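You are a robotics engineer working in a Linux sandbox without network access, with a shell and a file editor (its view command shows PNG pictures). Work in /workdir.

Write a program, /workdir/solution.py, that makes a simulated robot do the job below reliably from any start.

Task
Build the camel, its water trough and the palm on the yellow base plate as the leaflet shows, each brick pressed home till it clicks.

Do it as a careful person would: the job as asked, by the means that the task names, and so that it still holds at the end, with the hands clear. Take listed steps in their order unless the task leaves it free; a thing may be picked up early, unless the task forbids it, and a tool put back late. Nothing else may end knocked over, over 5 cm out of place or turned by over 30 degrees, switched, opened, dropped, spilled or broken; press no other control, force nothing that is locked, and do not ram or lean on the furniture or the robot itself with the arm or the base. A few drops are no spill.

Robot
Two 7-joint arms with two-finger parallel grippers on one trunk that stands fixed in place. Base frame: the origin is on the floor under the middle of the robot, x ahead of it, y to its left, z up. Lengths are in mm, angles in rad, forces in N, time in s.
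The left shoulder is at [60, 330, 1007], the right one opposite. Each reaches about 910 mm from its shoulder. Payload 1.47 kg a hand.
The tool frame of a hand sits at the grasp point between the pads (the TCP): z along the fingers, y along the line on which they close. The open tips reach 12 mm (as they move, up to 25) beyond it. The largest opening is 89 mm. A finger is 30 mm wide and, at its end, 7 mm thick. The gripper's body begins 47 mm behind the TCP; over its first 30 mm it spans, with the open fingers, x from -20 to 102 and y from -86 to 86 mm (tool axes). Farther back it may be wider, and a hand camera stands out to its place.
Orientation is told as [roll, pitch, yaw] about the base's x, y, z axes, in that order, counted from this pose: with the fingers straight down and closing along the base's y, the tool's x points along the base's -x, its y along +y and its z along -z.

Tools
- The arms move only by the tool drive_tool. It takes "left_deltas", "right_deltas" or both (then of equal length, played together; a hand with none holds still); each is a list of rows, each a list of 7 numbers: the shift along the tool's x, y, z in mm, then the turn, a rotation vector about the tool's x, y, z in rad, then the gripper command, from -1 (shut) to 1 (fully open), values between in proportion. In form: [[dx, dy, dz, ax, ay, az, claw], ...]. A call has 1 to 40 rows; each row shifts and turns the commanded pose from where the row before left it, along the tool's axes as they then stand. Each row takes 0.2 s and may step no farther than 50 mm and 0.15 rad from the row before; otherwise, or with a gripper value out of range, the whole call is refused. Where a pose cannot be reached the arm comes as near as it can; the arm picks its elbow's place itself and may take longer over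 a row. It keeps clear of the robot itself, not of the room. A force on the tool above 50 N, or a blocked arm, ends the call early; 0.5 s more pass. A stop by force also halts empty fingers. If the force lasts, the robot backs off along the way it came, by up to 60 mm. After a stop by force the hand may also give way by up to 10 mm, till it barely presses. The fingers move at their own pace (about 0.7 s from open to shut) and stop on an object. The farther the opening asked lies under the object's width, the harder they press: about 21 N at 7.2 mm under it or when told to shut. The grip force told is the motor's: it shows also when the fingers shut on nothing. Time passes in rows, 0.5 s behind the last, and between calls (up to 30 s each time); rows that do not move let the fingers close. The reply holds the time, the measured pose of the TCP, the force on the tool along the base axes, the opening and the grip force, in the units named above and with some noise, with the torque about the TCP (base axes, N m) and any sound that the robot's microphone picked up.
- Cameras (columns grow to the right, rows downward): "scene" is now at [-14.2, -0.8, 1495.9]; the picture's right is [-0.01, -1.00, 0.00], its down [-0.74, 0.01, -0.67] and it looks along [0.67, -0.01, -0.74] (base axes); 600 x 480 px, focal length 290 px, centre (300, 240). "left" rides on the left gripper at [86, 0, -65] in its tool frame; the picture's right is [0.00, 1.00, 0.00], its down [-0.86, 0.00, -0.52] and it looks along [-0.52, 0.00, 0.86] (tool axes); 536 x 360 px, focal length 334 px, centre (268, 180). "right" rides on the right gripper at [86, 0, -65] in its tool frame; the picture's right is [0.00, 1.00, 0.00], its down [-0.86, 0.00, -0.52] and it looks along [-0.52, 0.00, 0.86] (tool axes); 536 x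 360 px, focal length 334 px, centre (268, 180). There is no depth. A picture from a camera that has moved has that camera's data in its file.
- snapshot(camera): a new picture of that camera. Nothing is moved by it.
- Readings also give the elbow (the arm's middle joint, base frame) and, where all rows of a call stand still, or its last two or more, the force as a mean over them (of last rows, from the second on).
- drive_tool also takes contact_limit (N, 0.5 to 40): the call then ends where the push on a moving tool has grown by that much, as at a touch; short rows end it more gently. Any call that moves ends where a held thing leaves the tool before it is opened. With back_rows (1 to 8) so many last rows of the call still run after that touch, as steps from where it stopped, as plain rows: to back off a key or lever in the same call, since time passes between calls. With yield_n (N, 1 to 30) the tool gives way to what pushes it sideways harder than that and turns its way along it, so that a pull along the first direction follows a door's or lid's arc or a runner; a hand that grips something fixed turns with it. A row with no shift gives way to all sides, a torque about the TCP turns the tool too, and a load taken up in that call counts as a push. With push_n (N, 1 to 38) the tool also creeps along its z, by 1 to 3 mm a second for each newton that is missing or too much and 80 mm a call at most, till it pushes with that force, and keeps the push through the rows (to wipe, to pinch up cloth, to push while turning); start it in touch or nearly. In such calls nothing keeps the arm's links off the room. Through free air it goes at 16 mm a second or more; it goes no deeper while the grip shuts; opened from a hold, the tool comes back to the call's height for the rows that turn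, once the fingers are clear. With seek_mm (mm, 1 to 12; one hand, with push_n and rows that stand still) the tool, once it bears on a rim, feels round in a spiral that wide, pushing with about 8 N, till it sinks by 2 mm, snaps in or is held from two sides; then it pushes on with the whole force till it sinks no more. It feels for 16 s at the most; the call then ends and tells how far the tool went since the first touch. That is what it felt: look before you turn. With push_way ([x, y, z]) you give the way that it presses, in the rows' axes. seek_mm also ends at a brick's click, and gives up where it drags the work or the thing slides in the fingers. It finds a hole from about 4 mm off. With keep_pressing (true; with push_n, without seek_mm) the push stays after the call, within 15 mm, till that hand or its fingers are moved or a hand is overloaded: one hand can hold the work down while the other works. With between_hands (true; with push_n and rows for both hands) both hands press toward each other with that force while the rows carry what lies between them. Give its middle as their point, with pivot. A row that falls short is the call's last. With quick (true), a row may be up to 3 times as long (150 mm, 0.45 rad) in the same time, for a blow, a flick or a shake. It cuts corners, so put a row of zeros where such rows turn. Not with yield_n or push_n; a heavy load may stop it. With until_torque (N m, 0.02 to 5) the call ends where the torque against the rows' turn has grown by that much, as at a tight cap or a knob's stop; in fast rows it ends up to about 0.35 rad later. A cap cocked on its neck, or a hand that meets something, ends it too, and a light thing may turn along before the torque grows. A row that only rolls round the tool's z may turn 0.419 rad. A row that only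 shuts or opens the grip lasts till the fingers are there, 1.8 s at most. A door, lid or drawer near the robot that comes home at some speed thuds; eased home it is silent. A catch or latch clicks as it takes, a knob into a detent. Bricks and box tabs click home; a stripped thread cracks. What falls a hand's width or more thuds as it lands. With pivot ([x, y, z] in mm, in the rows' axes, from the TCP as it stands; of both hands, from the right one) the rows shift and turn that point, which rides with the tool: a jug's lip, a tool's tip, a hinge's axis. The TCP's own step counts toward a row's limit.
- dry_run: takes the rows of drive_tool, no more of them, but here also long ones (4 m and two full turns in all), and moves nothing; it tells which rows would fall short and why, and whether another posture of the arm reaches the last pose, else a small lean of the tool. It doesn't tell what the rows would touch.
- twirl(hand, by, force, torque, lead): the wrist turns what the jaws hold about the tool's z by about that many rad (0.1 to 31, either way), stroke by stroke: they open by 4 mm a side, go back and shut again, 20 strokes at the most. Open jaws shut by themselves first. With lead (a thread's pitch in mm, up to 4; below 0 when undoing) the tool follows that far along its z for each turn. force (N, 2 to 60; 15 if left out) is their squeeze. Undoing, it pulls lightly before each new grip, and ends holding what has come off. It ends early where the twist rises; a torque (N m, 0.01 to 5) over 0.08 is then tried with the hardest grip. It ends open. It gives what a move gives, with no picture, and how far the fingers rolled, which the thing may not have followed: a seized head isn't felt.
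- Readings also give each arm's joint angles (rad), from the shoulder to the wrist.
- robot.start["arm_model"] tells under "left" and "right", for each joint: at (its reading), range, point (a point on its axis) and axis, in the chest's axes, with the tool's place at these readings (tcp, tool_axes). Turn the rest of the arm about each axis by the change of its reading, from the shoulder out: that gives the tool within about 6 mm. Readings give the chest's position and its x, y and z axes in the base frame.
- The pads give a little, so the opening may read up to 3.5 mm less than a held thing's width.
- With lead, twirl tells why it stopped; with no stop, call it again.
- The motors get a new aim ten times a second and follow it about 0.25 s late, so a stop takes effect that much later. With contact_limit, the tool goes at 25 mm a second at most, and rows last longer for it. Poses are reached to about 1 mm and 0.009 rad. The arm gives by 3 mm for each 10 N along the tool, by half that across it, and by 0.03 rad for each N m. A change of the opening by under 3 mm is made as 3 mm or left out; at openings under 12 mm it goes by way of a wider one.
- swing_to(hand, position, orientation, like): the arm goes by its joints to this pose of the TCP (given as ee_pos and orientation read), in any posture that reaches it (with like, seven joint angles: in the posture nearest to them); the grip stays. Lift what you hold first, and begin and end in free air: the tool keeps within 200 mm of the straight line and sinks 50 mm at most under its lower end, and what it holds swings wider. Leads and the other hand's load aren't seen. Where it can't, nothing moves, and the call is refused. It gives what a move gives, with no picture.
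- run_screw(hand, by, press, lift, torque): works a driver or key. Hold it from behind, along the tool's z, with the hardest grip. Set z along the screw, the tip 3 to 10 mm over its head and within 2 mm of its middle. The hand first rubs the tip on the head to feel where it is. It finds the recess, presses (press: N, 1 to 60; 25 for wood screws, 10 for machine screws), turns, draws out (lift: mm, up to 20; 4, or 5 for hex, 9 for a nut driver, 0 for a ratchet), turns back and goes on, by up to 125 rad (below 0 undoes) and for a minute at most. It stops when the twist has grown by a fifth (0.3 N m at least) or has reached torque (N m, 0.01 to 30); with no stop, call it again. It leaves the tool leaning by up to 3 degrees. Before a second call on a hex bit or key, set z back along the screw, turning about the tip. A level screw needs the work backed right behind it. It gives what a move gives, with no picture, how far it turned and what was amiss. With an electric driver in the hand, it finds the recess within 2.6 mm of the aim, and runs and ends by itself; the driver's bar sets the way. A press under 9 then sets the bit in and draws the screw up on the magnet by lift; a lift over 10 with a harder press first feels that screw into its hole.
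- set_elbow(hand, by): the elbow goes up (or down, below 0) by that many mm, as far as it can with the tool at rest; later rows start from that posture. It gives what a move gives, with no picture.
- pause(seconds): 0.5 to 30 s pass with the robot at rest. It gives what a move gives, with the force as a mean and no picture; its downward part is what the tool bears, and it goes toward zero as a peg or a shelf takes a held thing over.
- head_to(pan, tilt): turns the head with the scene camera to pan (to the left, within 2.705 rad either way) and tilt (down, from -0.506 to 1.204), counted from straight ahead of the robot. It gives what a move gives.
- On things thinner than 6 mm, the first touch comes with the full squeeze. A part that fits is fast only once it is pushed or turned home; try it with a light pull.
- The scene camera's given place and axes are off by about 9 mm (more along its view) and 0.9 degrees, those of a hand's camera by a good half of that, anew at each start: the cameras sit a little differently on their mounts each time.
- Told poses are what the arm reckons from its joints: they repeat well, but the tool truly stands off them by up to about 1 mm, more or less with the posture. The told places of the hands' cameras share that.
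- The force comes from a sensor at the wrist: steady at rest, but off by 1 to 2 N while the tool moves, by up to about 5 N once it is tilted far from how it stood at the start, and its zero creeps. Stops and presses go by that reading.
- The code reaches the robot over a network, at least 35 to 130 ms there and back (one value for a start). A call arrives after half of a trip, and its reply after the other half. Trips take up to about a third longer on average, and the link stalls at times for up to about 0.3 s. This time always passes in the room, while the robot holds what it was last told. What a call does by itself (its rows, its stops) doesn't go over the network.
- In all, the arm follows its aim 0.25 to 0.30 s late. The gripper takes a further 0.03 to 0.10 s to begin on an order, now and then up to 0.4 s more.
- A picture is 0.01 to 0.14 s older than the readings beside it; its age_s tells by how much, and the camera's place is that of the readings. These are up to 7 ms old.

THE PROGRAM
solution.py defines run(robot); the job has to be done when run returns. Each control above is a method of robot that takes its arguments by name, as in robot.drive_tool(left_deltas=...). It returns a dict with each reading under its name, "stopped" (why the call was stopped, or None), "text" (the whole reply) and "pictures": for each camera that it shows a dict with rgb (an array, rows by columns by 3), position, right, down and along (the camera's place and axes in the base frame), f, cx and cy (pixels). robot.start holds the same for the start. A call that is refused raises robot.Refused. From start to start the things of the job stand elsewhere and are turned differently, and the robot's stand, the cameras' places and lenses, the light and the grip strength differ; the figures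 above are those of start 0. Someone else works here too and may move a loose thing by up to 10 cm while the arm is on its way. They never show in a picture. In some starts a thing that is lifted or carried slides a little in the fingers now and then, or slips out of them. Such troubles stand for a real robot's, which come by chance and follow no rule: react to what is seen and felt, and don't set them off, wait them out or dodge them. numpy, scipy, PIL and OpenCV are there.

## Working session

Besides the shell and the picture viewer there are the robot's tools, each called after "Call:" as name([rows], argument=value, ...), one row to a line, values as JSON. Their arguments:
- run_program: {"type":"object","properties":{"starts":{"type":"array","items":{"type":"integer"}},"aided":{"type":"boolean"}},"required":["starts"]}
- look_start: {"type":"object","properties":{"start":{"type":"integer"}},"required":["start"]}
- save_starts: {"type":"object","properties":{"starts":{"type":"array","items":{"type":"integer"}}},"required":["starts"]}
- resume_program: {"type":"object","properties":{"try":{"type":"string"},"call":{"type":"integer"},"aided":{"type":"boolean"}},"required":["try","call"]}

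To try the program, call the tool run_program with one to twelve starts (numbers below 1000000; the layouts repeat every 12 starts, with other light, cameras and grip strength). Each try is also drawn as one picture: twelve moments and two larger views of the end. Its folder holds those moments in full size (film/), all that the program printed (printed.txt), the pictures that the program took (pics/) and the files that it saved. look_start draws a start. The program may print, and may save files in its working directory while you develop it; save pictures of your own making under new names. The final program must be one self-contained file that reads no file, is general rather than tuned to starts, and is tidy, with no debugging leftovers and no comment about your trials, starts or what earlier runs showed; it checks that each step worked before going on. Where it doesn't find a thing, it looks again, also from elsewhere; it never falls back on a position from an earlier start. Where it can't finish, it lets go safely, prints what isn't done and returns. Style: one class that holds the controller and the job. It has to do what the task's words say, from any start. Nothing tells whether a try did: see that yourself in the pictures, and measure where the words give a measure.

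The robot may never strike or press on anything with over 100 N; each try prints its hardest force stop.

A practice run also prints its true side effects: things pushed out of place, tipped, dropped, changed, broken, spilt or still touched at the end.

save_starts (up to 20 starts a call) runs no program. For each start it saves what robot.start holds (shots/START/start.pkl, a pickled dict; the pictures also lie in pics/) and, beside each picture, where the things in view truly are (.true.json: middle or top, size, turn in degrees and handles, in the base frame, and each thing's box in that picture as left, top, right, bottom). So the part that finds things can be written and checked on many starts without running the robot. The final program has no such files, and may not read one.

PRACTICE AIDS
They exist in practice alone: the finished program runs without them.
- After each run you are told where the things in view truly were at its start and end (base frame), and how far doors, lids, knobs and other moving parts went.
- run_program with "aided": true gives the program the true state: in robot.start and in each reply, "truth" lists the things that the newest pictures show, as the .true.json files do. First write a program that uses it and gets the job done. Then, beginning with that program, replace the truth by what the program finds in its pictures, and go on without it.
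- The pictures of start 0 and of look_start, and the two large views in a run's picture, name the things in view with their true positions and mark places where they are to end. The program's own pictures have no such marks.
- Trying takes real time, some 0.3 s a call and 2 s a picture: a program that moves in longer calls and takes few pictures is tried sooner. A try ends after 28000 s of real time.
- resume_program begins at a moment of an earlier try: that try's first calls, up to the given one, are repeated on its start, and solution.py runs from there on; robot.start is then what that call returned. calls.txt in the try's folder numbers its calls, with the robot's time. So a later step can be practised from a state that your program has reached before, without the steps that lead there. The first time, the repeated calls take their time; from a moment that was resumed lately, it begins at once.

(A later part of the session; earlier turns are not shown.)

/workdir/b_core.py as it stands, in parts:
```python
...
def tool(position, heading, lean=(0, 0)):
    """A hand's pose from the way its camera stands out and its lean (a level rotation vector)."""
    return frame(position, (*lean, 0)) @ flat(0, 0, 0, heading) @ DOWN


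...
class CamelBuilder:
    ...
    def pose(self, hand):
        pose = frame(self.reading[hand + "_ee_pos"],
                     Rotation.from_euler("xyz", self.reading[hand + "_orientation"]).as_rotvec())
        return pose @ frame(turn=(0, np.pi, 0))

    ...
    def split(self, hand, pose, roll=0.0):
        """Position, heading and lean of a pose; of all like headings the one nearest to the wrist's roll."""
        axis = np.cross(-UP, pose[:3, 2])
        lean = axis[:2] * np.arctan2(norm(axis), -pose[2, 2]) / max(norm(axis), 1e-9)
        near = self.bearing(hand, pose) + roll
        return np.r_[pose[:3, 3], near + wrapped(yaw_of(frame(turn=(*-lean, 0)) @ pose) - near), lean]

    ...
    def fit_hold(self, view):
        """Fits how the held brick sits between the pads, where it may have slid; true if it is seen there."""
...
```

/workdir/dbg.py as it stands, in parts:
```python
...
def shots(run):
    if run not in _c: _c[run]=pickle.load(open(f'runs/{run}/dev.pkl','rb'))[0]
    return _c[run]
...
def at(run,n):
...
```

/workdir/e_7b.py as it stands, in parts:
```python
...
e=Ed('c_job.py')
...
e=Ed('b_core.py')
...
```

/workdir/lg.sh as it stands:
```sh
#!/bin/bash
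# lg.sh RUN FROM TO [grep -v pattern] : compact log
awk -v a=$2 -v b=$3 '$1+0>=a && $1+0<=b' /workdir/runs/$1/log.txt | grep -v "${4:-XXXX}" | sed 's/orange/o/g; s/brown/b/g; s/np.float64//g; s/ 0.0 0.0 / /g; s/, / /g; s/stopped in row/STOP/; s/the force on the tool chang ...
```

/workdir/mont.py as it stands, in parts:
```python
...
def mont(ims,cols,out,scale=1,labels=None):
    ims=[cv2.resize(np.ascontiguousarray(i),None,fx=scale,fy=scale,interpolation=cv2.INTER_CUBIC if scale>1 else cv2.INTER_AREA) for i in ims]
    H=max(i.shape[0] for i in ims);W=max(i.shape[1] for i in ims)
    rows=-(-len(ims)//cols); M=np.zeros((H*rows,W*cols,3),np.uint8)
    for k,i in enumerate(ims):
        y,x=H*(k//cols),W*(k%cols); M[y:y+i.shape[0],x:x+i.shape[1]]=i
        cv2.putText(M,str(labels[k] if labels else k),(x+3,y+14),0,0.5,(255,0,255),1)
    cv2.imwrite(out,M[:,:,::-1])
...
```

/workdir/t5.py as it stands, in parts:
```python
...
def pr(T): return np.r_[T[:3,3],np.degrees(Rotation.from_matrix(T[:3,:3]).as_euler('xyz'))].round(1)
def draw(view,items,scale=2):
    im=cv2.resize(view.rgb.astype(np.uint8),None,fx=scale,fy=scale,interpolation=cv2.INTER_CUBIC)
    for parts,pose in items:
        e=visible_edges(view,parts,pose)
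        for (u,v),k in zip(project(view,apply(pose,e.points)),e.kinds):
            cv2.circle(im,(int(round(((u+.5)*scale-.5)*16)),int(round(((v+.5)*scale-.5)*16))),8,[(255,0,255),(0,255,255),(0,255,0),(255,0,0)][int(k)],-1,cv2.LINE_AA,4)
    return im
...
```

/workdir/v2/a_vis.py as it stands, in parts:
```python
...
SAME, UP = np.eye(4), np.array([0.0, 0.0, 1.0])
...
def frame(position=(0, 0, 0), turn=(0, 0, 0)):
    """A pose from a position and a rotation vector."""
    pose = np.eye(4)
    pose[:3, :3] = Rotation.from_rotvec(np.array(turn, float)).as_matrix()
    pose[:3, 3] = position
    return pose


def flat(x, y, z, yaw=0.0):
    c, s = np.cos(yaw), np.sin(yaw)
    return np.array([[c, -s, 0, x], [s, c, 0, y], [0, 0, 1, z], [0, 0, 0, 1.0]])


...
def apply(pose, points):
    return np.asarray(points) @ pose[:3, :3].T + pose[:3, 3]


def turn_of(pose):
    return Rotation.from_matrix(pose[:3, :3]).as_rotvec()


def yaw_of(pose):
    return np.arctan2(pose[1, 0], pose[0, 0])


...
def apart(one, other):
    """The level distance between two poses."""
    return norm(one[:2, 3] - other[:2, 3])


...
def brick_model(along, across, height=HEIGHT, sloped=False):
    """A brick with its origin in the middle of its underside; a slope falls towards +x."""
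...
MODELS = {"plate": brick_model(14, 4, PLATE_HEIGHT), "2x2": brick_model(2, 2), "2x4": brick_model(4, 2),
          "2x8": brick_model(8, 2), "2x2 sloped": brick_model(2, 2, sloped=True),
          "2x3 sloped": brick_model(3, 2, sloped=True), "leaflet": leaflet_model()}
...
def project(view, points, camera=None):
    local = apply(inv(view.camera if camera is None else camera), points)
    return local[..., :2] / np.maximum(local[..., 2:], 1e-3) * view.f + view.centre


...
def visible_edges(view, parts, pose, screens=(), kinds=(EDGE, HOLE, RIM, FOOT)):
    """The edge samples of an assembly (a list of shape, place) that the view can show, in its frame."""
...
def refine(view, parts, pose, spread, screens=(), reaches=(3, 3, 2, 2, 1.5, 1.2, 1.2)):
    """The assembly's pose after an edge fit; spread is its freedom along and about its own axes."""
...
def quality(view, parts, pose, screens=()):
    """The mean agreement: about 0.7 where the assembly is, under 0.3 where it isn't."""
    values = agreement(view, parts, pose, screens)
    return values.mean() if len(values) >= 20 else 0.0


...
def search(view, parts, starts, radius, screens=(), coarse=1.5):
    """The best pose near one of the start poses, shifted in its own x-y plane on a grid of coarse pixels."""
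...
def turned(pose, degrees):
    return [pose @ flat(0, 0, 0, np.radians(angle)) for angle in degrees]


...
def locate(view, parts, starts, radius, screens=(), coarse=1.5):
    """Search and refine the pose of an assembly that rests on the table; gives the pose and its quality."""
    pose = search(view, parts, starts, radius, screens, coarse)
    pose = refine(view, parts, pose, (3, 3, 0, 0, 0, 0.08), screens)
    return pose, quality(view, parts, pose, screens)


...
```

```bash
cd /workdir && cat t5.py | head -40; cat > t37.py <<'E'
from dbg import *
run=sys.argv[1]; ims=[];lab=[]
for n in eval(sys.argv[2]):
    c,v=at(run,n); h0=c.held.hold.copy(); c.fit_hold(v); h1=c.held.hold
    raw=cv2.resize(v.rgb.astype(np.uint8),None,fx=4,fy=4,interpolation=cv2.INTER_CUBIC)
    q=project(v,(v.tool@h0@flat(0,0,10))[:3,3])*4; x,y=q.astype(int)
    cr=lambda im: im[max(y-260,0):y+260,x-260:x+260]
    ims+= [cr(raw)]+[cr(draw(v,[([(c.held.shape,SAME)],v.tool@h)],4)) for h in (h0,h1)]; lab+=[n,pr(h0),pr(h1)]
mont(ims,3,'tmp/m.png',1,lab)
E
python t37.py 018_start19 "[525,528]"
```

```text
import pickle,time,sys
from a_vis import *
from mont import mont
np.set_printoptions(precision=2,suppress=True,linewidth=200)
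def pr(T): return np.r_[T[:3,3],np.degrees(Rotation.from_matrix(T[:3,:3]).as_euler('xyz'))].round(1)
def draw(view,items,scale=2):
    im=cv2.resize(view.rgb.astype(np.uint8),None,fx=scale,fy=scale,interpolation=cv2.INTER_CUBIC)
    for parts,pose in items:
        e=visible_edges(view,parts,pose)
        for (u,v),k in zip(project(view,apply(pose,e.points)),e.kinds):
            cv2.circle(im,(int(round(((u+.5)*scale-.5)*16)),int(round(((v+.5)*scale-.5)*16))),8,[(255,0,255),(0,255,255),(0,255,0),(255,0,0)][int(k)],-1,cv2.LINE_AA,4)
    return im
DOWN=frame(turn=(0,np.pi,0))
def tip(w): return np.interp(w,[0,16,32,48,64,82.8,88.7],[24.5,25.1,24.9,23.3,20.2,14.7,12.4])
def hview(p,mount):
    v=make_view(p,mount); w=p['width']; v.tool=p['tool']
    for sg in(-1,1):
        P=np.array([(x,sg*y,z) for x in(-16,16) for y,z in((w/2-1,tip(w)+1),(w/2+9,tip(w)+1),(w/2-1,-40),(w/2+45,-40))])
        v.free[shadow(v,apply(p['tool'],P))]=0
    return v
if __name__=='__main__':
    ims=[]
    for i in range(12):
        S,M=pickle.load(open(f'runs/008_start{i}/shots.pkl','rb'))
        v=make_view(S[0]); t=time.time(); lf=[('leaflet',SAME)]
        L,q=locate(v,lf,turned(flat(850,40,740),range(-30,31,3)),200,coarse=2)
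        h=hview(S[3],M['right']); L2,q2=locate(h,lf,turned(L,np.arange(-3,3.1,.5)),35,coarse=2)
        h3=hview(S[10],M['left']); L3,q3=locate(h3,lf,turned(L,np.arange(-3,3.1,.5)),35,coarse=2)
        print(i,pr(L),round(q,2),pr(L2),round(q2,2),pr(L3),round(q3,2),round(time.time()-t,1),v.floor,h.floor)
        ims.append(draw(v,[(lf,L)],2)[200:500,380:800])
    mont(ims,4,'tmp/m.png',1)
```

View /workdir/tmp/m.png

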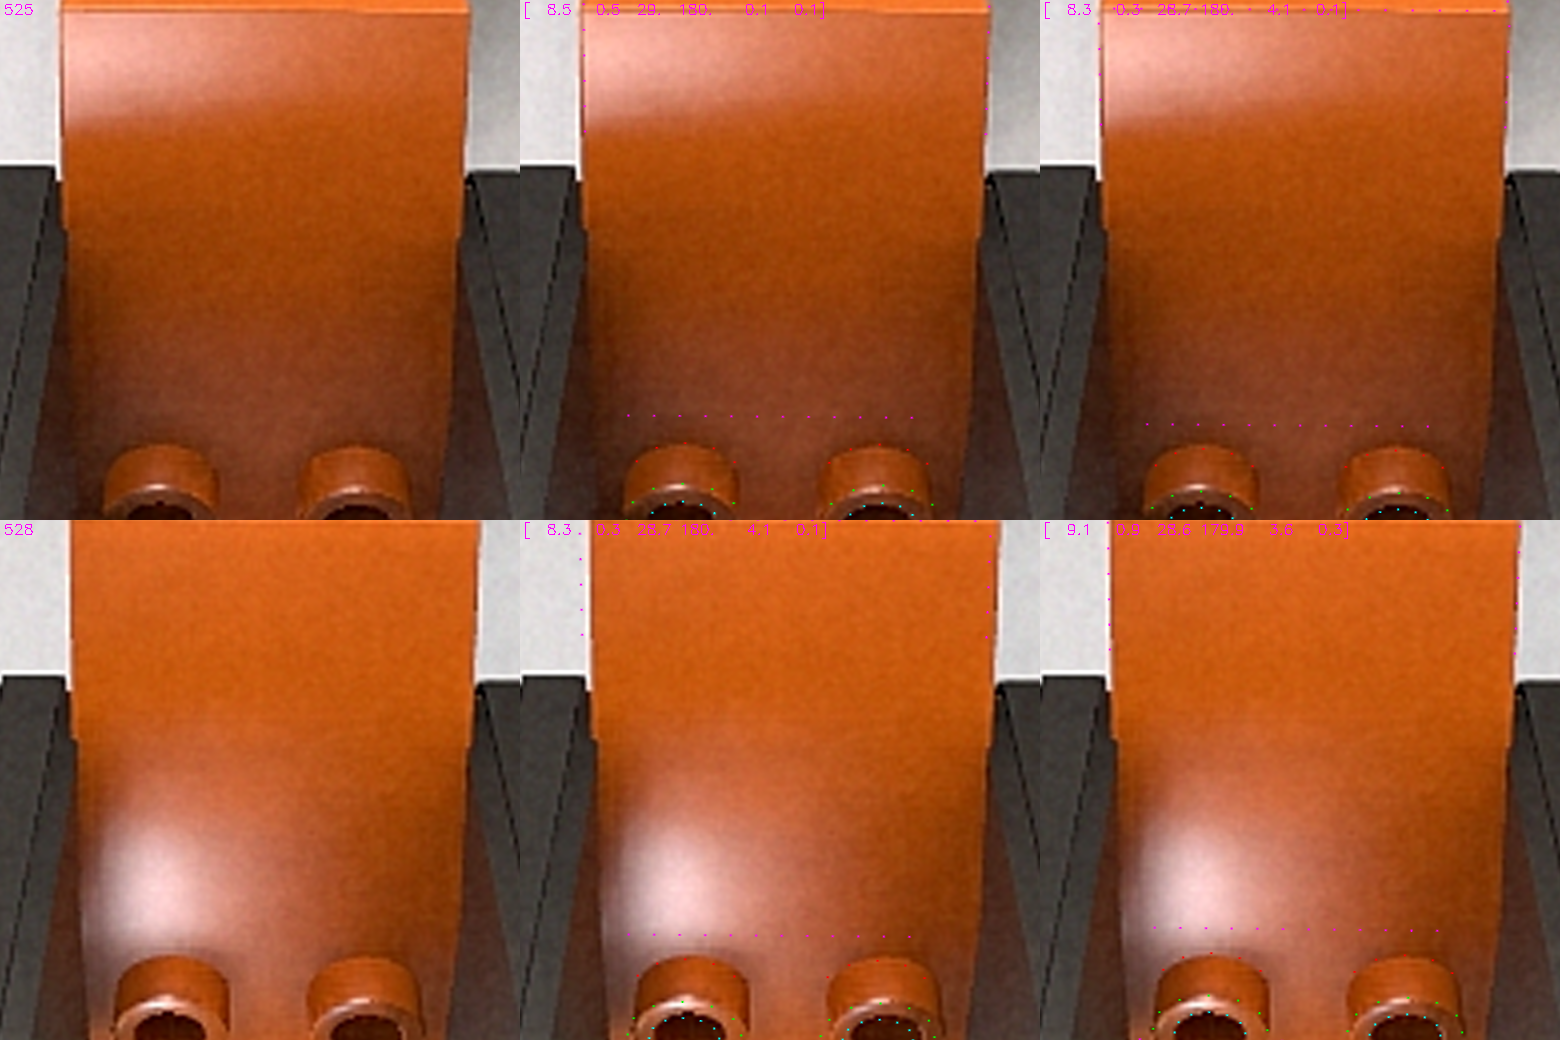

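```bash
cd /workdir && cat > t37.py <<'E'
from dbg import *
run=sys.argv[1]; ims=[];lab=[]
for n in eval(sys.argv[2]):
    c,v=at(run,n); h0=c.held.hold.copy(); c.fit_hold(v); h1=c.held.hold
    S=3
    raw=cv2.resize(v.rgb.astype(np.uint8),None,fx=S,fy=S,interpolation=cv2.INTER_CUBIC)
    q=project(v,(v.tool@h0@flat(0,0,10))[:3,3])*S; x,y=q.astype(int)
    cr=lambda im: im[max(y-330,0):y+330,x-220:x+220]
    def dr(h):
        im=raw.copy(); e=visible_edges(v,[(c.held.shape,SAME)],v.tool@h)
        for (a,b) in project(v,apply(v.tool@h,e.points)): cv2.circle(im,(int((a+.5)*S),int((b+.5)*S)),1,(0,255,255),-1)
        return im
    ims+= [cr(raw)]+[cr(dr(h)) for h in (h0,h1)]; lab+=[n,pr(h0),pr(h1)]
mont(ims,3,'tmp/m.png',1,lab)
E
python t37.py 018_start19 "[525,564]"
```

```text
(no output)
```

View /workdir/tmp/m.png

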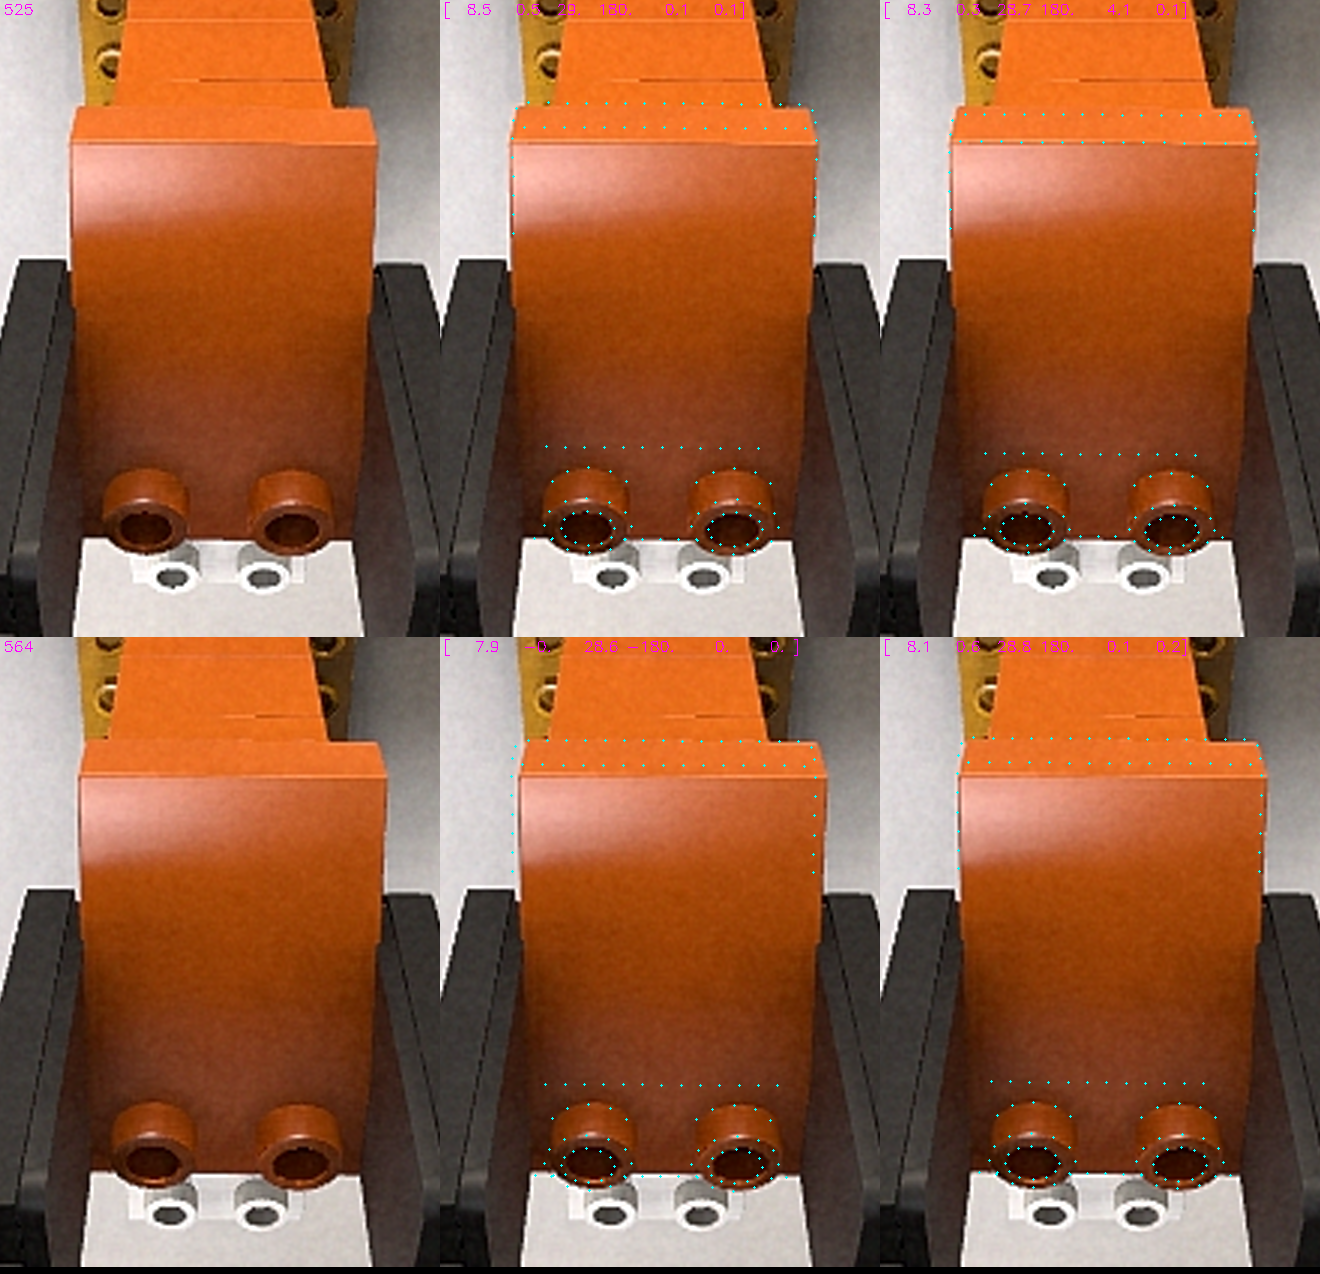

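```bash
cd /workdir && cat > t38.py <<'E'
from dbg import *
import dbg
V=[]
for run in sorted(glob.glob('runs/018_start*')):
    run=run[5:]; seen=set()
    for s in shots(run):
        h=s[4]['held']
        if h is not None and 'sloped' in h.shape and (h.shape,len(s[4]['built'])) not in seen and len(s[4]['built']) in (7,9,13) and apart(s[2],s[4]['plate'])<120 and abs(h.hold[2,2])>0.9999:
            seen.add((h.shape,len(s[4]['built']))); V.append((run,s[0],h.shape,len(s[4]['built']),h.hold[0,0]))
print([(r[4:],n,b,round(x)) for r,n,sh,b,x in V])
CV=[at(r,n) for r,n,*_ in V]
for lip in (4.8,5.5,6,6.4,6.8,7.2,7.6,8):
    dbg.LIP=lip
    MODELS['2x2 sloped']=brick_model(2,2,sloped=True); MODELS['2x3 sloped']=brick_model(3,2,sloped=True)
    out={}
    for (c,v),(r,n,sh,b,x) in zip(CV,V):
        h0=c.held.hold.copy(); c.fit_hold(v); d=c.held.hold@inv(h0)
        out.setdefault((b,round(x)),[]).append((quality(v,[(sh,SAME)],v.tool@c.held.hold),np.degrees(turn_of(d))[1],*(c.held.hold-h0)[[0,2],3])); c.held.hold=h0
    print(lip,' '.join('%s q%.2f pitch max %.1f dx %.2f dz %.2f |'%(k,np.mean(o,0)[0],abs(np.array(o)[:,1]).max(),*np.mean(o,0)[2:]) for k,o in sorted(out.items())))
E
python t38.py
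```

```text
[('start12', 285, 7, -1), ('start12', 356, 9, 1), ('start12', 506, 13, 1), ('start13', 379, 7, -1), ('start13', 499, 9, 1), ('start13', 635, 13, 1), ('start15', 449, 7, -1), ('start15', 521, 9, 1), ('start15', 680, 13, 1), ('start16', 311, 7, -1), ('start16', 381, 9, 1), ('start16', 511, 13, 1), ('start17', 360, 7, -1), ('start17', 424, 9, 1), ('start17', 546, 13, 1), ('start18', 268, 7, -1), ('start18', 356, 9, 1), ('start18', 480, 13, 1), ('start19', 306, 7, -1), ('start19', 362, 9, 1), ('start19', 504, 13, 1), ('start20', 293, 7, -1), ('start20', 364, 9, 1), ('start20', 522, 13, 1), ('start21', 287, 7, -1), ('start21', 360, 9, 1), ('start21', 537, 13, 1), ('start22', 359, 7, -1), ('start22', 432, 9, 1), ('start22', 608, 13, 1), ('start23', 302, 7, -1), ('start23', 394, 9, 1), ('start23', 541, 13, 1)]
4.8 (7, -1) q0.79 pitch max 0.6 dx -0.20 dz 0.21 | (9, 1) q0.66 pitch max 3.6 dx -0.21 dz 0.32 | (13, 1) q0.61 pitch max 4.1 dx 0.08 dz 0.07 |
5.5 (7, -1) q0.79 pitch max 1.1 dx -0.17 dz 0.19 | (9, 1) q0.71 pitch max 4.2 dx -0.24 dz 0.36 | (13, 1) q0.66 pitch max 3.3 dx 0.16 dz 0.01 |
6 (7, -1) q0.80 pitch max 0.6 dx -0.22 dz 0.19 | (9, 1) q0.74 pitch max 4.5 dx -0.27 dz 0.38 | (13, 1) q0.69 pitch max 2.2 dx 0.07 dz 0.08 |
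6.4 (7, -1) q0.80 pitch max 0.6 dx -0.21 dz 0.20 | (9, 1) q0.76 pitch max 4.4 dx -0.22 dz 0.47 | (13, 1) q0.70 pitch max 1.7 dx -0.04 dz 0.16 |
6.8 (7, -1) q0.80 pitch max 0.4 dx -0.07 dz 0.04 | (9, 1) q0.77 pitch max 2.4 dx -0.25 dz 0.38 | (13, 1) q0.70 pitch max 0.4 dx 0.02 dz 0.11 |
7.2 (7, -1) q0.80 pitch max 0.8 dx -0.02 dz 0.14 | (9, 1) q0.75 pitch max 1.3 dx -0.28 dz 0.21 | (13, 1) q0.70 pitch max 0.3 dx -0.00 dz 0.15 |
7.6 (7, -1) q0.81 pitch max 1.2 dx -0.25 dz 0.53 | (9, 1) q0.75 pitch max 0.2 dx -0.14 dz 0.07 | (13, 1) q0.69 pitch max 0.6 dx 0.06 dz 0.14 |
8 (7, -1) q0.80 pitch max 1.6 dx -0.57 dz 0.91 | (9, 1) q0.74 pitch max 0.2 dx -0.14 dz 0.08 | (13, 1) q0.69 pitch max 1.2 dx 0.01 dz 0.23 |
```

```bash
cd /workdir && cat > t39.py <<'E'
from dbg import *
import dbg
dbg.LIP=float(sys.argv[1]); MODELS['2x2 sloped']=brick_model(2,2,sloped=True); MODELS['2x3 sloped']=brick_model(3,2,sloped=True)
C=[]
for run in sorted(glob.glob('runs/018_start*')):
    run=run[5:]
    for s in shots(run):
        cam=s[2]@frame((86,0,-65))
        for b in s[4]['loose']:
            if 'sloped' in b.shape and not b.fallen:
                e=apply(inv(b.place),cam[:3,3]); d=norm(e)
                loc=apply(inv(s[2]),b.place[:3,3])-(86,0,-65); al=loc@(-.52,0,.86)
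                if al>0 and abs(loc[1]/al)<.6 and abs(loc@(-.86,0,-.52)/al)<.4 and abs(loc[1]/al)>0.0 and s[4]['held'] is None: C.append((abs(e[1])/d/d,run,s[0],b))
C.sort(key=lambda c:-c[0]); ims=[];lab=[]
for sh in ('2x2 sloped','2x3 sloped'):
  for _,run,n,b in [c for c in C if c[3].shape==sh][:3]:
    c,v=at(run,n); S=4; pose,q=locate(v,[(sh,SAME)],[b.place],4)
    raw=cv2.resize(v.rgb.astype(np.uint8),None,fx=S,fy=S,interpolation=cv2.INTER_CUBIC); im=raw.copy()
    e=visible_edges(v,[(sh,SAME)],pose)
    for (a,bb) in project(v,apply(pose,e.points)): cv2.circle(im,(int((a+.5)*S),int((bb+.5)*S)),1,(0,255,255),-1)
    x,y=(project(v,(pose@flat(0,0,10))[:3,3])*S).astype(int)
    P=lambda i: np.pad(i,((200,200),(200,200),(0,0)))[y:y+400,x:x+400]
    ims+=[P(raw),P(im)]; lab+=[f'{run} {n}','%.2f'%q]
mont(ims,4,'tmp/m.png',1,lab)
E
python t39.py 7
```

```text
(no output)
```

View /workdir/tmp/m.png

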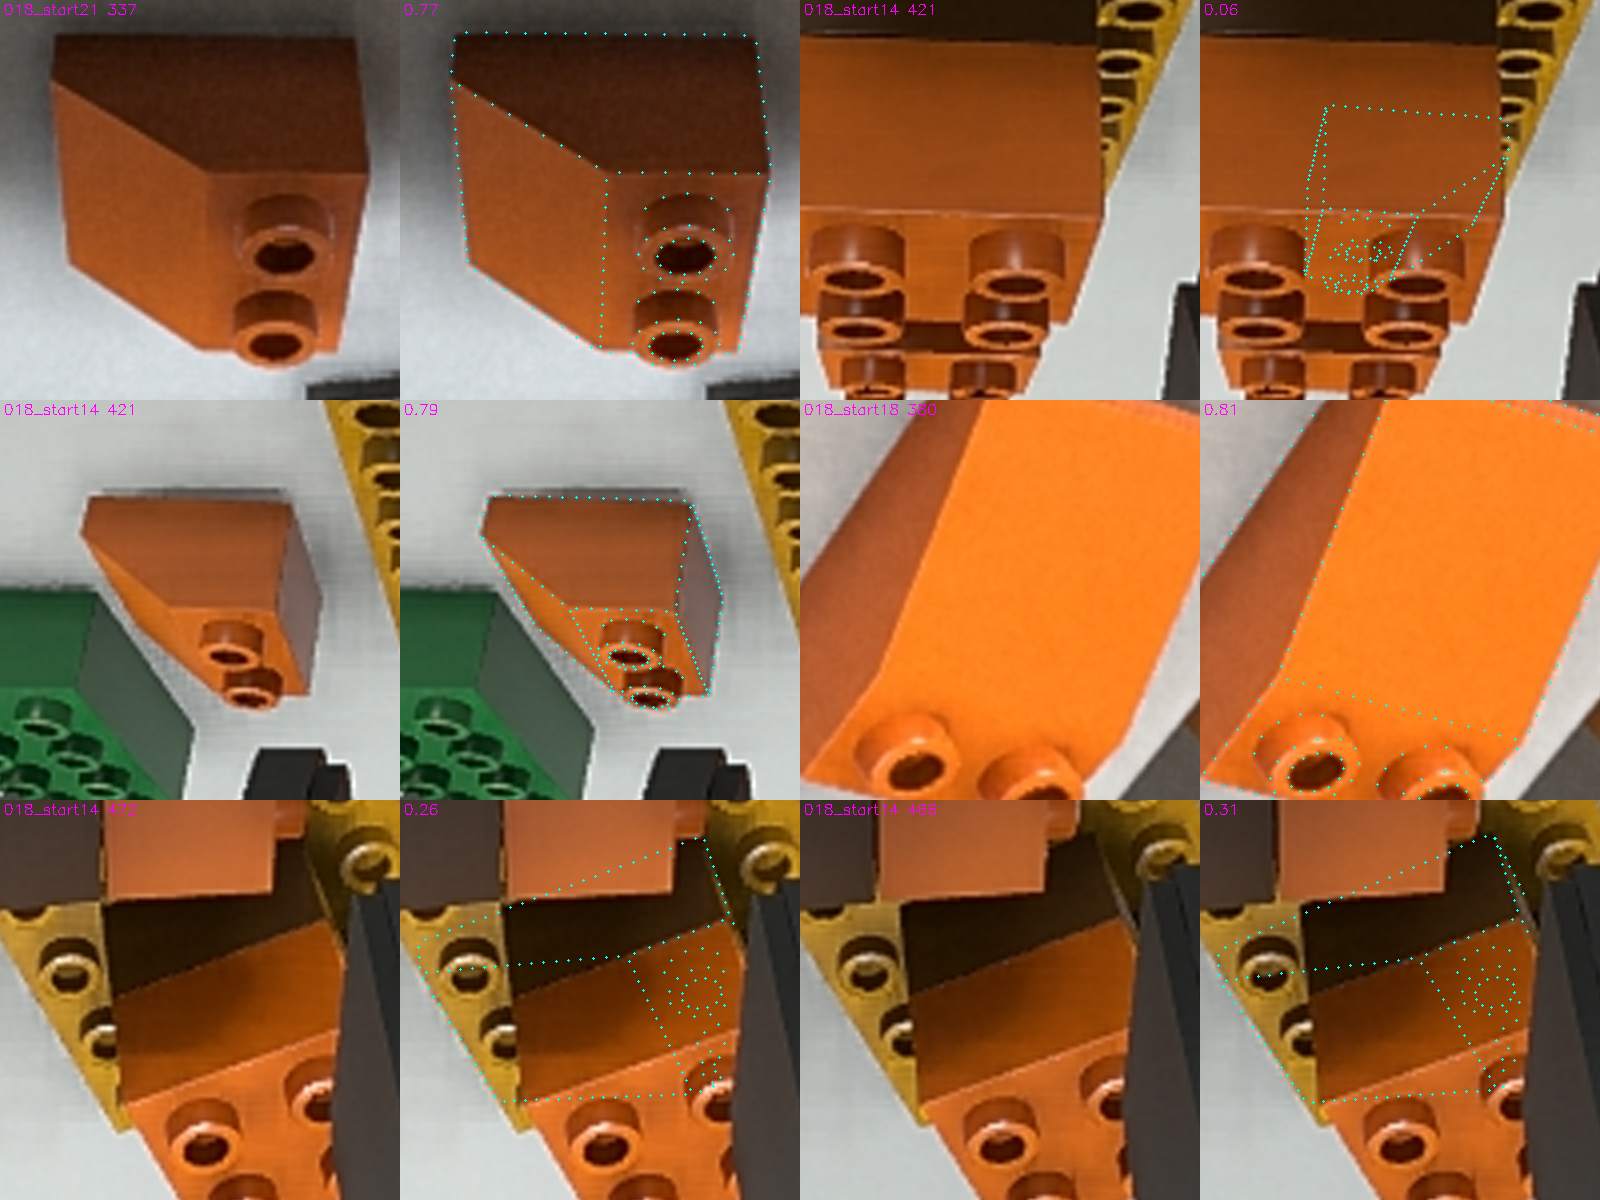

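```bash
cd /workdir && cat > t40.py <<'E'
from dbg import *
import dbg
C=[]
for run in sorted(glob.glob('runs/018_start*')):
    run=run[5:]
    if run.endswith('14'): continue
    for s in shots(run):
        cam=s[2]@frame((86,0,-65))
        for b in s[4]['loose']:
            if 'sloped' in b.shape and not b.fallen:
                e=apply(inv(b.place),cam[:3,3]); d=norm(e)
                loc=apply(inv(s[2]),b.place[:3,3])-(86,0,-65); al=loc@(-.52,0,.86)
                if 0<al<190 and abs(loc[1]/al)<.6 and abs(loc@(-.86,0,-.52)/al)<.4 and s[4]['held'] is None: C.append((run,s[0],b))
print(len(C)); V=[at(r,n)[1] for r,n,b in C]
for lip in (4.8,6,6.4,6.6,6.8,7,7.2,7.4,7.6,8):
    dbg.LIP=lip; MODELS['2x2 sloped']=brick_model(2,2,sloped=True); MODELS['2x3 sloped']=brick_model(3,2,sloped=True)
    out={}
    for v,(r,n,b) in zip(V,C):
        p=refine(v,[(b.shape,SAME)],b.place,(2,2,1,0,0,.03)); out.setdefault(b.shape,[]).append(quality(v,[(b.shape,SAME)],p))
    print(lip,{k:round(np.mean(o),3) for k,o in out.items()})
E
python t40.py; grep -n "LIP\|by_lip" a_vis.py b_core.py c_job.py
```

```text
76
4.8 {'2x2 sloped': np.float64(0.772), '2x3 sloped': np.float64(0.787)}
6 {'2x2 sloped': np.float64(0.792), '2x3 sloped': np.float64(0.8)}
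6.4 {'2x2 sloped': np.float64(0.794), '2x3 sloped': np.float64(0.8)}
6.6 {'2x2 sloped': np.float64(0.795), '2x3 sloped': np.float64(0.8)}
6.8 {'2x2 sloped': np.float64(0.794), '2x3 sloped': np.float64(0.799)}
7 {'2x2 sloped': np.float64(0.793), '2x3 sloped': np.float64(0.798)}
7.2 {'2x2 sloped': np.float64(0.792), '2x3 sloped': np.float64(0.796)}
7.4 {'2x2 sloped': np.float64(0.79), '2x3 sloped': np.float64(0.796)}
7.6 {'2x2 sloped': np.float64(0.788), '2x3 sloped': np.float64(0.795)}
8 {'2x2 sloped': np.float64(0.782), '2x3 sloped': np.float64(0.779)}
a_vis.py:20:PITCH, HEIGHT, PLATE_HEIGHT, LIP = 16.0, 19.2, 6.4, 4.8
a_vis.py:112:        outline[2:3] = [(a, LIP), (PITCH - a - PLAY, height)]
a_vis.py:207:    return cv2.getStructuringElement(cv2.MORPH_ELLIPSE, (size, size))
b_core.py:152:        by_lip, by_studs = closing[0] != 0 and "sloped" in shape, closing[2] != 0
b_core.py:161:            if width > 70 or by_lip and (roll or high) or shift and length < 120:
b_core.py:163:            floor = 1.2 if by_lip and up[2] > 0.7 else max(height - 19.4 - 1.5 * bool(pitch or roll), 2.5) + high
b_core.py:170:            cost = abs(pitch) + 5 * (abs(roll) + high) + 25 * (by_lip or by_studs) + abs(shift) / 3
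```

```bash
cd /workdir && cat > t41.py <<'E'
from dbg import *
import dbg
V=[]
for run in sorted(glob.glob('runs/01[468]_start*')):
    run=run[5:]; seen=set()
    try: S=shots(run)
    except Exception: continue
    for s in S:
        h=s[4]['held']
        if h is not None and 'sloped' in h.shape and (h.shape,len(s[4]['built'])) not in seen and len(s[4]['built']) in (9,13) and apart(s[2],s[4]['plate'])<120 and abs(h.hold[2,2])>0.9999:
            seen.add((h.shape,len(s[4]['built']))); V.append((run,s[0],h.shape,len(s[4]['built']),h.hold[0,0]))
CV=[]
for r,n,*_ in V:
    try: CV.append(at(r,n))
    except Exception as e: CV.append(None)
for lip in (6.7,7.0,7.2):
    dbg.LIP=lip
    MODELS['2x2 sloped']=brick_model(2,2,sloped=True); MODELS['2x3 sloped']=brick_model(3,2,sloped=True)
    out=[]
    for cv,(r,n,sh,b,x) in zip(CV,V):
        if cv is None: continue
        c,view=cv; self=c
        pads = view.tool @ frame((0, 0, 15), (np.pi / 2, 0, 0))
        parts = [(self.held.shape, inv(pads) @ view.tool @ self.held.hold)]
        fits = [refine(view, parts, pads, (1, 0.3, 0.3, 0.005, 0.005, 0.01))]
        fits.append(search(view, parts, turned(pads, range(-30, 31, 3)), 14, coarse=2))
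        fits[1] = refine(view, parts, fits[1], (3, 3, 0.3, 0.005, 0.005, 0.05))
        scores = [quality(view, parts, pose) for pose in fits]
        out.append('%d:%.2f%+.3f/%.1f'%(b,scores[0],scores[1]-scores[0],np.degrees(yaw_of(inv(pads)@fits[1]))))
    print(lip,' '.join(out))
E
python t41.py
```

```text
6.7 9:0.73+0.025/-2.4 13:0.26+0.350/1.3 9:0.82+0.013/-0.8 13:0.72+0.001/-0.6 9:0.72+0.021/-1.8 9:0.67+0.005/-2.2 13:0.67-0.229/-1.5 9:0.77+0.011/-1.2 13:0.73+0.002/0.0 9:0.74+0.040/-2.1 13:0.74+0.003/-0.1 9:0.80+0.014/-1.5 13:0.73+0.018/-1.2 9:0.82+0.020/-2.6 13:0.72+0.009/-1.1 9:0.78+0.029/-3.2 13:0.70+0.005/-0.6 9:0.78+0.016/-2.4 13:0.67+0.010/-0.9 9:0.73+0.023/-1.9 13:0.72+0.002/-1.0 9:0.63+0.056/-0.6 13:0.78-0.006/0.4 9:0.79+0.037/-2.4 13:0.67+0.012/-0.3 9:0.77+0.013/-1.7 13:0.73-0.003/-0.4 9:0.75+0.025/-1.7 13:0.72+0.005/-0.7 9:0.78+0.034/-2.0 13:0.68-0.273/-1.1 9:0.78+0.026/-1.4 13:0.66+0.015/-1.1 9:0.74+0.036/-2.7 13:0.69-0.004/-0.1 9:0.65+0.022/-1.8 13:0.68-0.003/-0.1 9:0.74+0.008/-2.1 13:0.68+0.012/-0.4 9:0.79+0.016/-2.6 13:0.67+0.005/-0.7
7.0 9:0.74+0.018/-1.8 13:0.25+0.360/1.7 9:0.82+0.008/-0.5 13:0.72+0.001/-0.4 9:0.72+0.012/-1.3 9:0.66-0.022/-1.8 13:0.67-0.227/-0.6 9:0.77+0.007/-0.8 13:0.73+0.003/-0.1 9:0.75+0.028/-1.8 13:0.74+0.004/0.2 9:0.80+0.005/-1.2 13:0.74+0.014/-1.0 9:0.83+0.010/-1.8 13:0.72+0.010/-0.7 9:0.78+0.025/-2.3 13:0.70+0.003/-0.3 9:0.79+0.012/-1.7 13:0.67+0.010/-0.5 9:0.74+0.007/-1.6 13:0.72+0.004/-0.9 9:0.63+0.018/-0.5 13:0.78-0.013/0.5 9:0.80+0.024/-1.8 13:0.66+0.021/-0.3 9:0.78+0.008/-1.3 13:0.73-0.001/0.0 9:0.75+0.023/-1.4 13:0.72+0.003/-0.3 9:0.79+0.017/-1.2 13:0.69-0.281/-1.0 9:0.79+0.021/-1.2 13:0.67+0.005/-0.4 9:0.74+0.010/-1.4 13:0.69-0.003/0.3 9:0.67-0.004/-1.7 13:0.68-0.002/0.1 9:0.74-0.002/-1.5 13:0.68+0.011/-0.1 9:0.79+0.006/-0.9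 13:0.66+0.005/-0.3
7.2 9:0.74+0.008/-1.3 13:0.24+0.372/1.8 9:0.82+0.005/-0.2 13:0.72+0.002/-0.1 9:0.73+0.009/-0.8 9:0.68-0.011/-1.2 13:0.66-0.223/-0.5 9:0.77+0.005/-0.6 13:0.73+0.002/-0.0 9:0.75+0.017/-1.5 13:0.73+0.003/0.4 9:0.80+0.005/-0.8 13:0.74+0.010/-0.8 9:0.82+0.003/-0.9 13:0.72+0.011/-0.2 9:0.79+0.001/-1.1 13:0.70+0.002/-0.0 9:0.79-0.000/-0.3 13:0.67+0.009/-0.1 9:0.74+0.003/-1.4 13:0.72+0.004/-0.7 9:0.63+0.001/-0.3 13:0.78-0.009/0.8 9:0.80+0.016/-1.3 13:0.66+0.020/-0.3 9:0.78+0.006/-0.9 13:0.73-0.001/0.3 9:0.75+0.017/-1.1 13:0.71+0.001/-0.1 9:0.79+0.015/-0.9 13:0.69-0.284/-0.2 9:0.79+0.007/-0.3 13:0.67+0.005/-0.3 9:0.75+0.015/-0.9 13:0.69-0.002/0.3 9:0.67-0.007/-1.4 13:0.68-0.004/0.6 9:0.74-0.000/-1.2 13:0.68+0.010/0.1 9:0.79+0.002/-0.4 13:0.65+0.007/-0.1
```

```bash
cd /workdir && sed -i 's/PITCH, HEIGHT, PLATE_HEIGHT, LIP = 16.0, 19.2, 6.4, 4.8/PITCH, HEIGHT, PLATE_HEIGHT, LIP = 16.0, 19.2, 6.4, 7.2/' a_vis.py; ./lg.sh 018_start18 350 385 "zzzz" 200; ls runs/018_start18 runs/018_start18/film
```

```text
 353 475.6 < pick True
 353 475.6 > line_up right way(right <o 2x2 sloped [622.67 -152.72 740.16 -53.13]> grip[1.0 0.0 29.0 180.0 0.0 0.0] cost 1)
 356 478.6 LOOK right [596.0 23.9 869.7 -179.89 0.11 -89.99] J [ 0.62 0.68 -0.06 1.36 0.04 1.1 2.13] [ 244. -201. 1202.]
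 356 478.6 hold True [-2.19 -0.63 29.91] change [-1.61 -0.62 0.46 0.02 0.9 -0.01] q 0.69
 356 478.6 model True [597.42 12.84 740.31 -0.08 -0.08 -89.8] q 0.74
 359 482.0 LOOK right [595.9 23.3 852.3 180.0 0.69 -89.7] J [ 0.62 0.69 -0.05 1.39 0.05 1.05 2.12] [ 247. -200. 1199.]
 359 482.0 hold True [-2.04 -0.91 29.89] change [0.12 -0.25 -0.02 0.06 0.07 -0.05] q 0.66
 359 482.0 model True [597.36 12.81 740.36 -0.08 -0.06 -89.78] q 0.72
 359 482.0 < line_up True
 359 482.0 > press right [596.57 26.81 833.81 179.84 0.92 -89.84]
 360 484.0 . r 1 REL[-0.18 1.3 -11.49 0.16 0.11 -0.13] F [0.0 -0.5 -0.6] M [0.08 0.0 0.0] w 31.5 g 27.3 
 361 484.9 . r 1 REL[0.27 -0.01 -8.6 0.16 0.23 -0.13] F [-0.1 -0.6 -0.9] M [0.1 0.0 0.0] w 31.5 g 28.3 
 362 485.8 . r 1 REL[-0.01 0.39 -7.49 0.16 0.23 -0.13] F [-0.2 -0.5 -0.6] M [0.08 -0.01 0.0] w 31.5 g 27.7 
 363 486.6 . r 1 REL[0.0 0.48 -6.29 0.16 0.23 -0.13] F [-0.4 -0.4 -0.3] M [0.06 -0.05 0.0] w 31.5 g 28.0 
 364 487.5 . r 1 REL[0.14 0.48 -4.19 0.05 0.23 -0.13] F [-0.2 -0.4 -0.4] M [0.07 -0.02 0.0] w 31.5 g 27.7 
 365 488.4 . r 1 REL[-0.15 0.08 -3.49 0.16 0.23 -0.13] F [0.0 -0.3 0.2] M [0.08 -0.04 -0.02] w 31.5 g 27.7 
 366 489.3 . r 1 REL[-0.15 0.08 -3.49 0.16 0.23 -0.02] F [-0.6 -0.7 1.8] M [0.07 -0.01 -0.03] w 31.5 g 27.7 
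 367 490.2 . r 1 REL[-0.04 -0.03 -2.89 0.28 0.11 -0.02] F [0.3 -0.9 5.2] M [0.05 0.02 -0.05] w 31.5 g 28.0 
 368 491.1 . r 1 REL[0.27 -0.03 -2.5 0.28 -0.57 0.09] F [0.0 -0.5 8.7] M [0.05 -0.03 -0.03] w 31.5 g 27.5 
 369 492.0 . r 1 REL[0.21 -0.03 -0.09 0.16 -0.17 -0.14] F [0.1 0.1 8.4] M [0.04 -0.09 -0.03] w 31.5 g 27.6 
 370 492.9 . r 1 REL[0.21 0.07 -0.09 0.28 -0.17 -0.14] F [0.6 0.4 12.1] M [-0.01 0.02 -0.06] w 31.5 g 27.9 
 371 493.7 . r 1 REL[0.11 0.07 0.01 0.16 -0.06 -0.14] F [0.3 -0.4 15.4] M [-0.04 -0.09 -0.01] w 31.5 g 28.2 
 372 494.6 . r 1 REL[0.11 -0.03 0.01 0.16 -0.0 -0.13] F [-1.3 -1.3 18.5] M [-0.12 -0.04 -0.02] w 31.5 g 28.5 click 
 373 495.5 . r 1 REL[0.1 1.07 0.01 0.16 0.11 -0.02] F [0.4 -0.2 1.1] M [0.02 -0.03 0.01] w 31.5 g 28.0 
 373 495.5 < press True sunk 2.9 level -0.0
 373 495.5 > let_go right
 374 497.2 . r 2 [595.5 26.6 833.7] F [-0.2 -0.4 -0.3] M [0.05 -0.02 0.0] w 39.5 g 0.1 pop click 
 375 498.4 < let_go <o 2x2 sloped [596.4 29.16 803.94 0.08 -0.17 -89.76]>
 375 498.4 > standing_proud right <o 2x2 sloped [596.4 29.16 803.94 0.08 -0.17 -89.76]> [-16.0 0.0 64.0 0.0]
 377 499.6 LOOK right [593.8 26.1 878.9 180.0 0.8 -89.82] J [ 0.62 0.67 -0.06 1.36 0.05 1.11 2.12] [ 242. -203. 1205.]
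 377 499.6 model True [596.32 12.29 740.37 -0.08 -0.03 -89.6] q 0.63
 377 499.6 < standing_proud -0.11
 377 499.6 == ADVANCE step 10 white 2x2 brick cpu 54
 377 499.6 > pick right <white 2x2 [639.59 -396.51 740.16 12.65]> [0.0 0.0 29.0 180.0 0.0 -90.0] [0.0 -0.0 29.0 180.0 0.0 -90.0]
 380 506.1 LOOK right [641.6 -395.3 813.7 179.89 0.34 -77.21] J [ 0.03 0.57 -0.16 1.72 0.12 0.86 1.16] [ 262. -333. 1226.]
 380 506.1 table 11 new [] gone [] 2.8s
 385 514.3 < pick True
 385 514.3 > line_up right way(right <white 2x2 [640.39 -395.81 740.16 12.67]> grip[0.0 0.0 29.0 180.0 0.0 -90.0] cost 0)
runs/018_start18:
calls.txt
dev.pkl
film
film.png
log.txt
pics
printed.txt
solution.py

runs/018_start18/film:
00_0s.png
01_33s.png
02_76s.png
03_121s.png
04_171s.png
05_237s.png
06_365s.png
07_500s.png
08_648s.png
09_762s.png
10_890s.png
11_1002s.png
```

View /workdir/runs/018_start18/film.png

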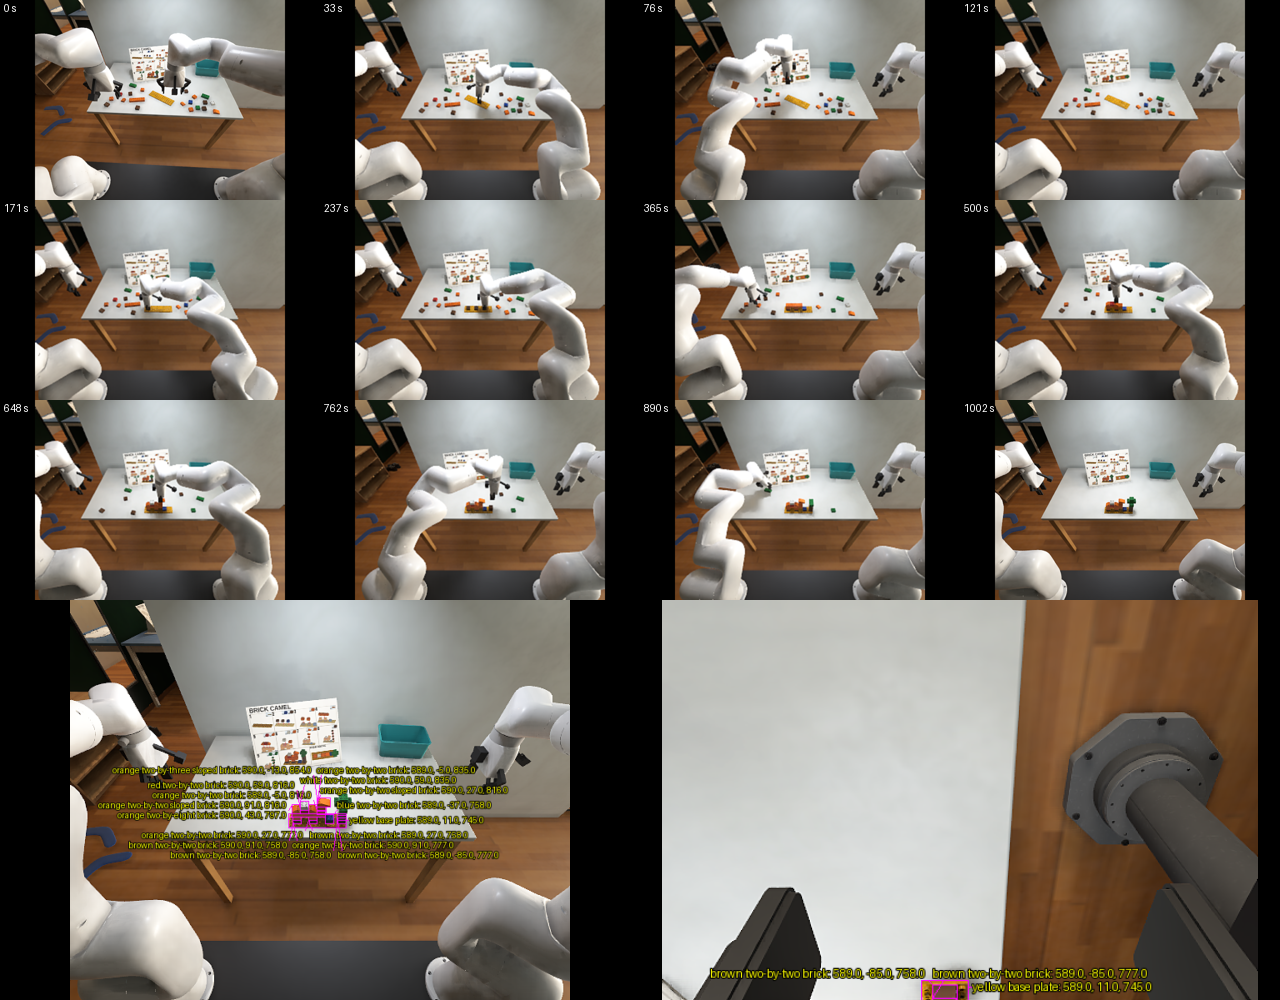

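```bash
cd /workdir && python -c "
from dbg import *
import glob
f=sorted(glob.glob('runs/018_start18/pics/*_right.png'),key=lambda f:int(f.split('/')[-1].split('_')[0]))
print(len(f),f[:9])
"; ls start0/pics; grep -n "overview\|LOOK" runs/018_start18/log.txt | head -12
```

```text
55 ['runs/018_start18/pics/000_right.png', 'runs/018_start18/pics/010_right.png', 'runs/018_start18/pics/014_right.png', 'runs/018_start18/pics/018_right.png', 'runs/018_start18/pics/022_right.png', 'runs/018_start18/pics/025_right.png', 'runs/018_start18/pics/032_right.png', 'runs/018_start18/pics/036_right.png', 'runs/018_start18/pics/039_right.png']
000_left.json
000_left.png
000_right.json
000_right.png
000_scene.json
000_scene.png
3:   8   19.2  LOOK right [667.0 -30.9 985.7 180.0 0.11 -89.99] J [ 0.45  0.87  0.01  0.7  -0.    1.57  2.03] [ 292. -216. 1155.]
6:  11   23.3  LOOK right [630.2 -8.4 844.6 -179.77 -0.11 -105.29] J [ 0.54  0.76 -0.04  1.3   0.03  1.08  2.34] [ 266. -208. 1184.]
7:  14   28.2  LOOK right [630.3 -8.0 844.5 179.89 0.0 -15.62] J [ 0.36  0.78  0.23  1.29 -0.18  1.1   0.88] [ 282. -234. 1181.]
8:  17   33.0  LOOK right [630.0 -8.1 844.3 180.0 0.11 74.52] J [ 0.17  0.83  0.53  1.28 -0.42  1.14 -0.57] [ 299. -262. 1171.]
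9:  20   37.9  LOOK right [629.9 -8.6 844.4 180.0 0.0 164.59] J [ 0.04  0.91  0.76  1.27 -0.62  1.2  -2.05] [ 313. -285. 1157.]
14:  25   53.7  LOOK right [602.0 65.7 824.9 179.89 0.11 -89.82] J [ 0.65  0.85 -0.02  1.19  0.02  1.09  2.19] [ 265. -177. 1160.]
17:  28   58.4  LOOK right [680.8 -197.1 1012.2 179.89 0.11 -89.99] J [ 0.28  0.61 -0.11  1.06  0.07  1.47  1.75] [ 264. -278. 1217.]
19:  31   63.3  LOOK right [680.4 -347.3 1012.4 179.89 0.11 -89.99] J [ 0.08  0.54 -0.16  1.18  0.09  1.43  1.5 ] [ 256. -323. 1231.]
21:  34   68.2  LOOK right [680.4 -497.0 1012.2 179.89 0.11 -89.99] J [-0.15  0.66 -0.21  0.99  0.13  1.5   1.25] [ 276. -373. 1207.]
25:  38   77.2  LOOK left [682.7 82.8 985.6 -179.83 0.23 90.05] J [ 0.39  0.81 -0.02  0.81  0.02  1.53  1.94] [ 291.  237. 1171.]
28:  41   81.6  LOOK left [633.7 50.4 833.3 -179.89 0.0 109.01] J [ 0.51  0.71 -0.08  1.42  0.06  1.02  2.32] [ 263.  221. 1195.]
29:  44   86.5  LOOK left [633.9 50.2 833.4 180.0 -0.17 19.11] J [ 0.28  0.72  0.23  1.42 -0.18  1.02  0.89] [ 279.  253. 1193.]
```

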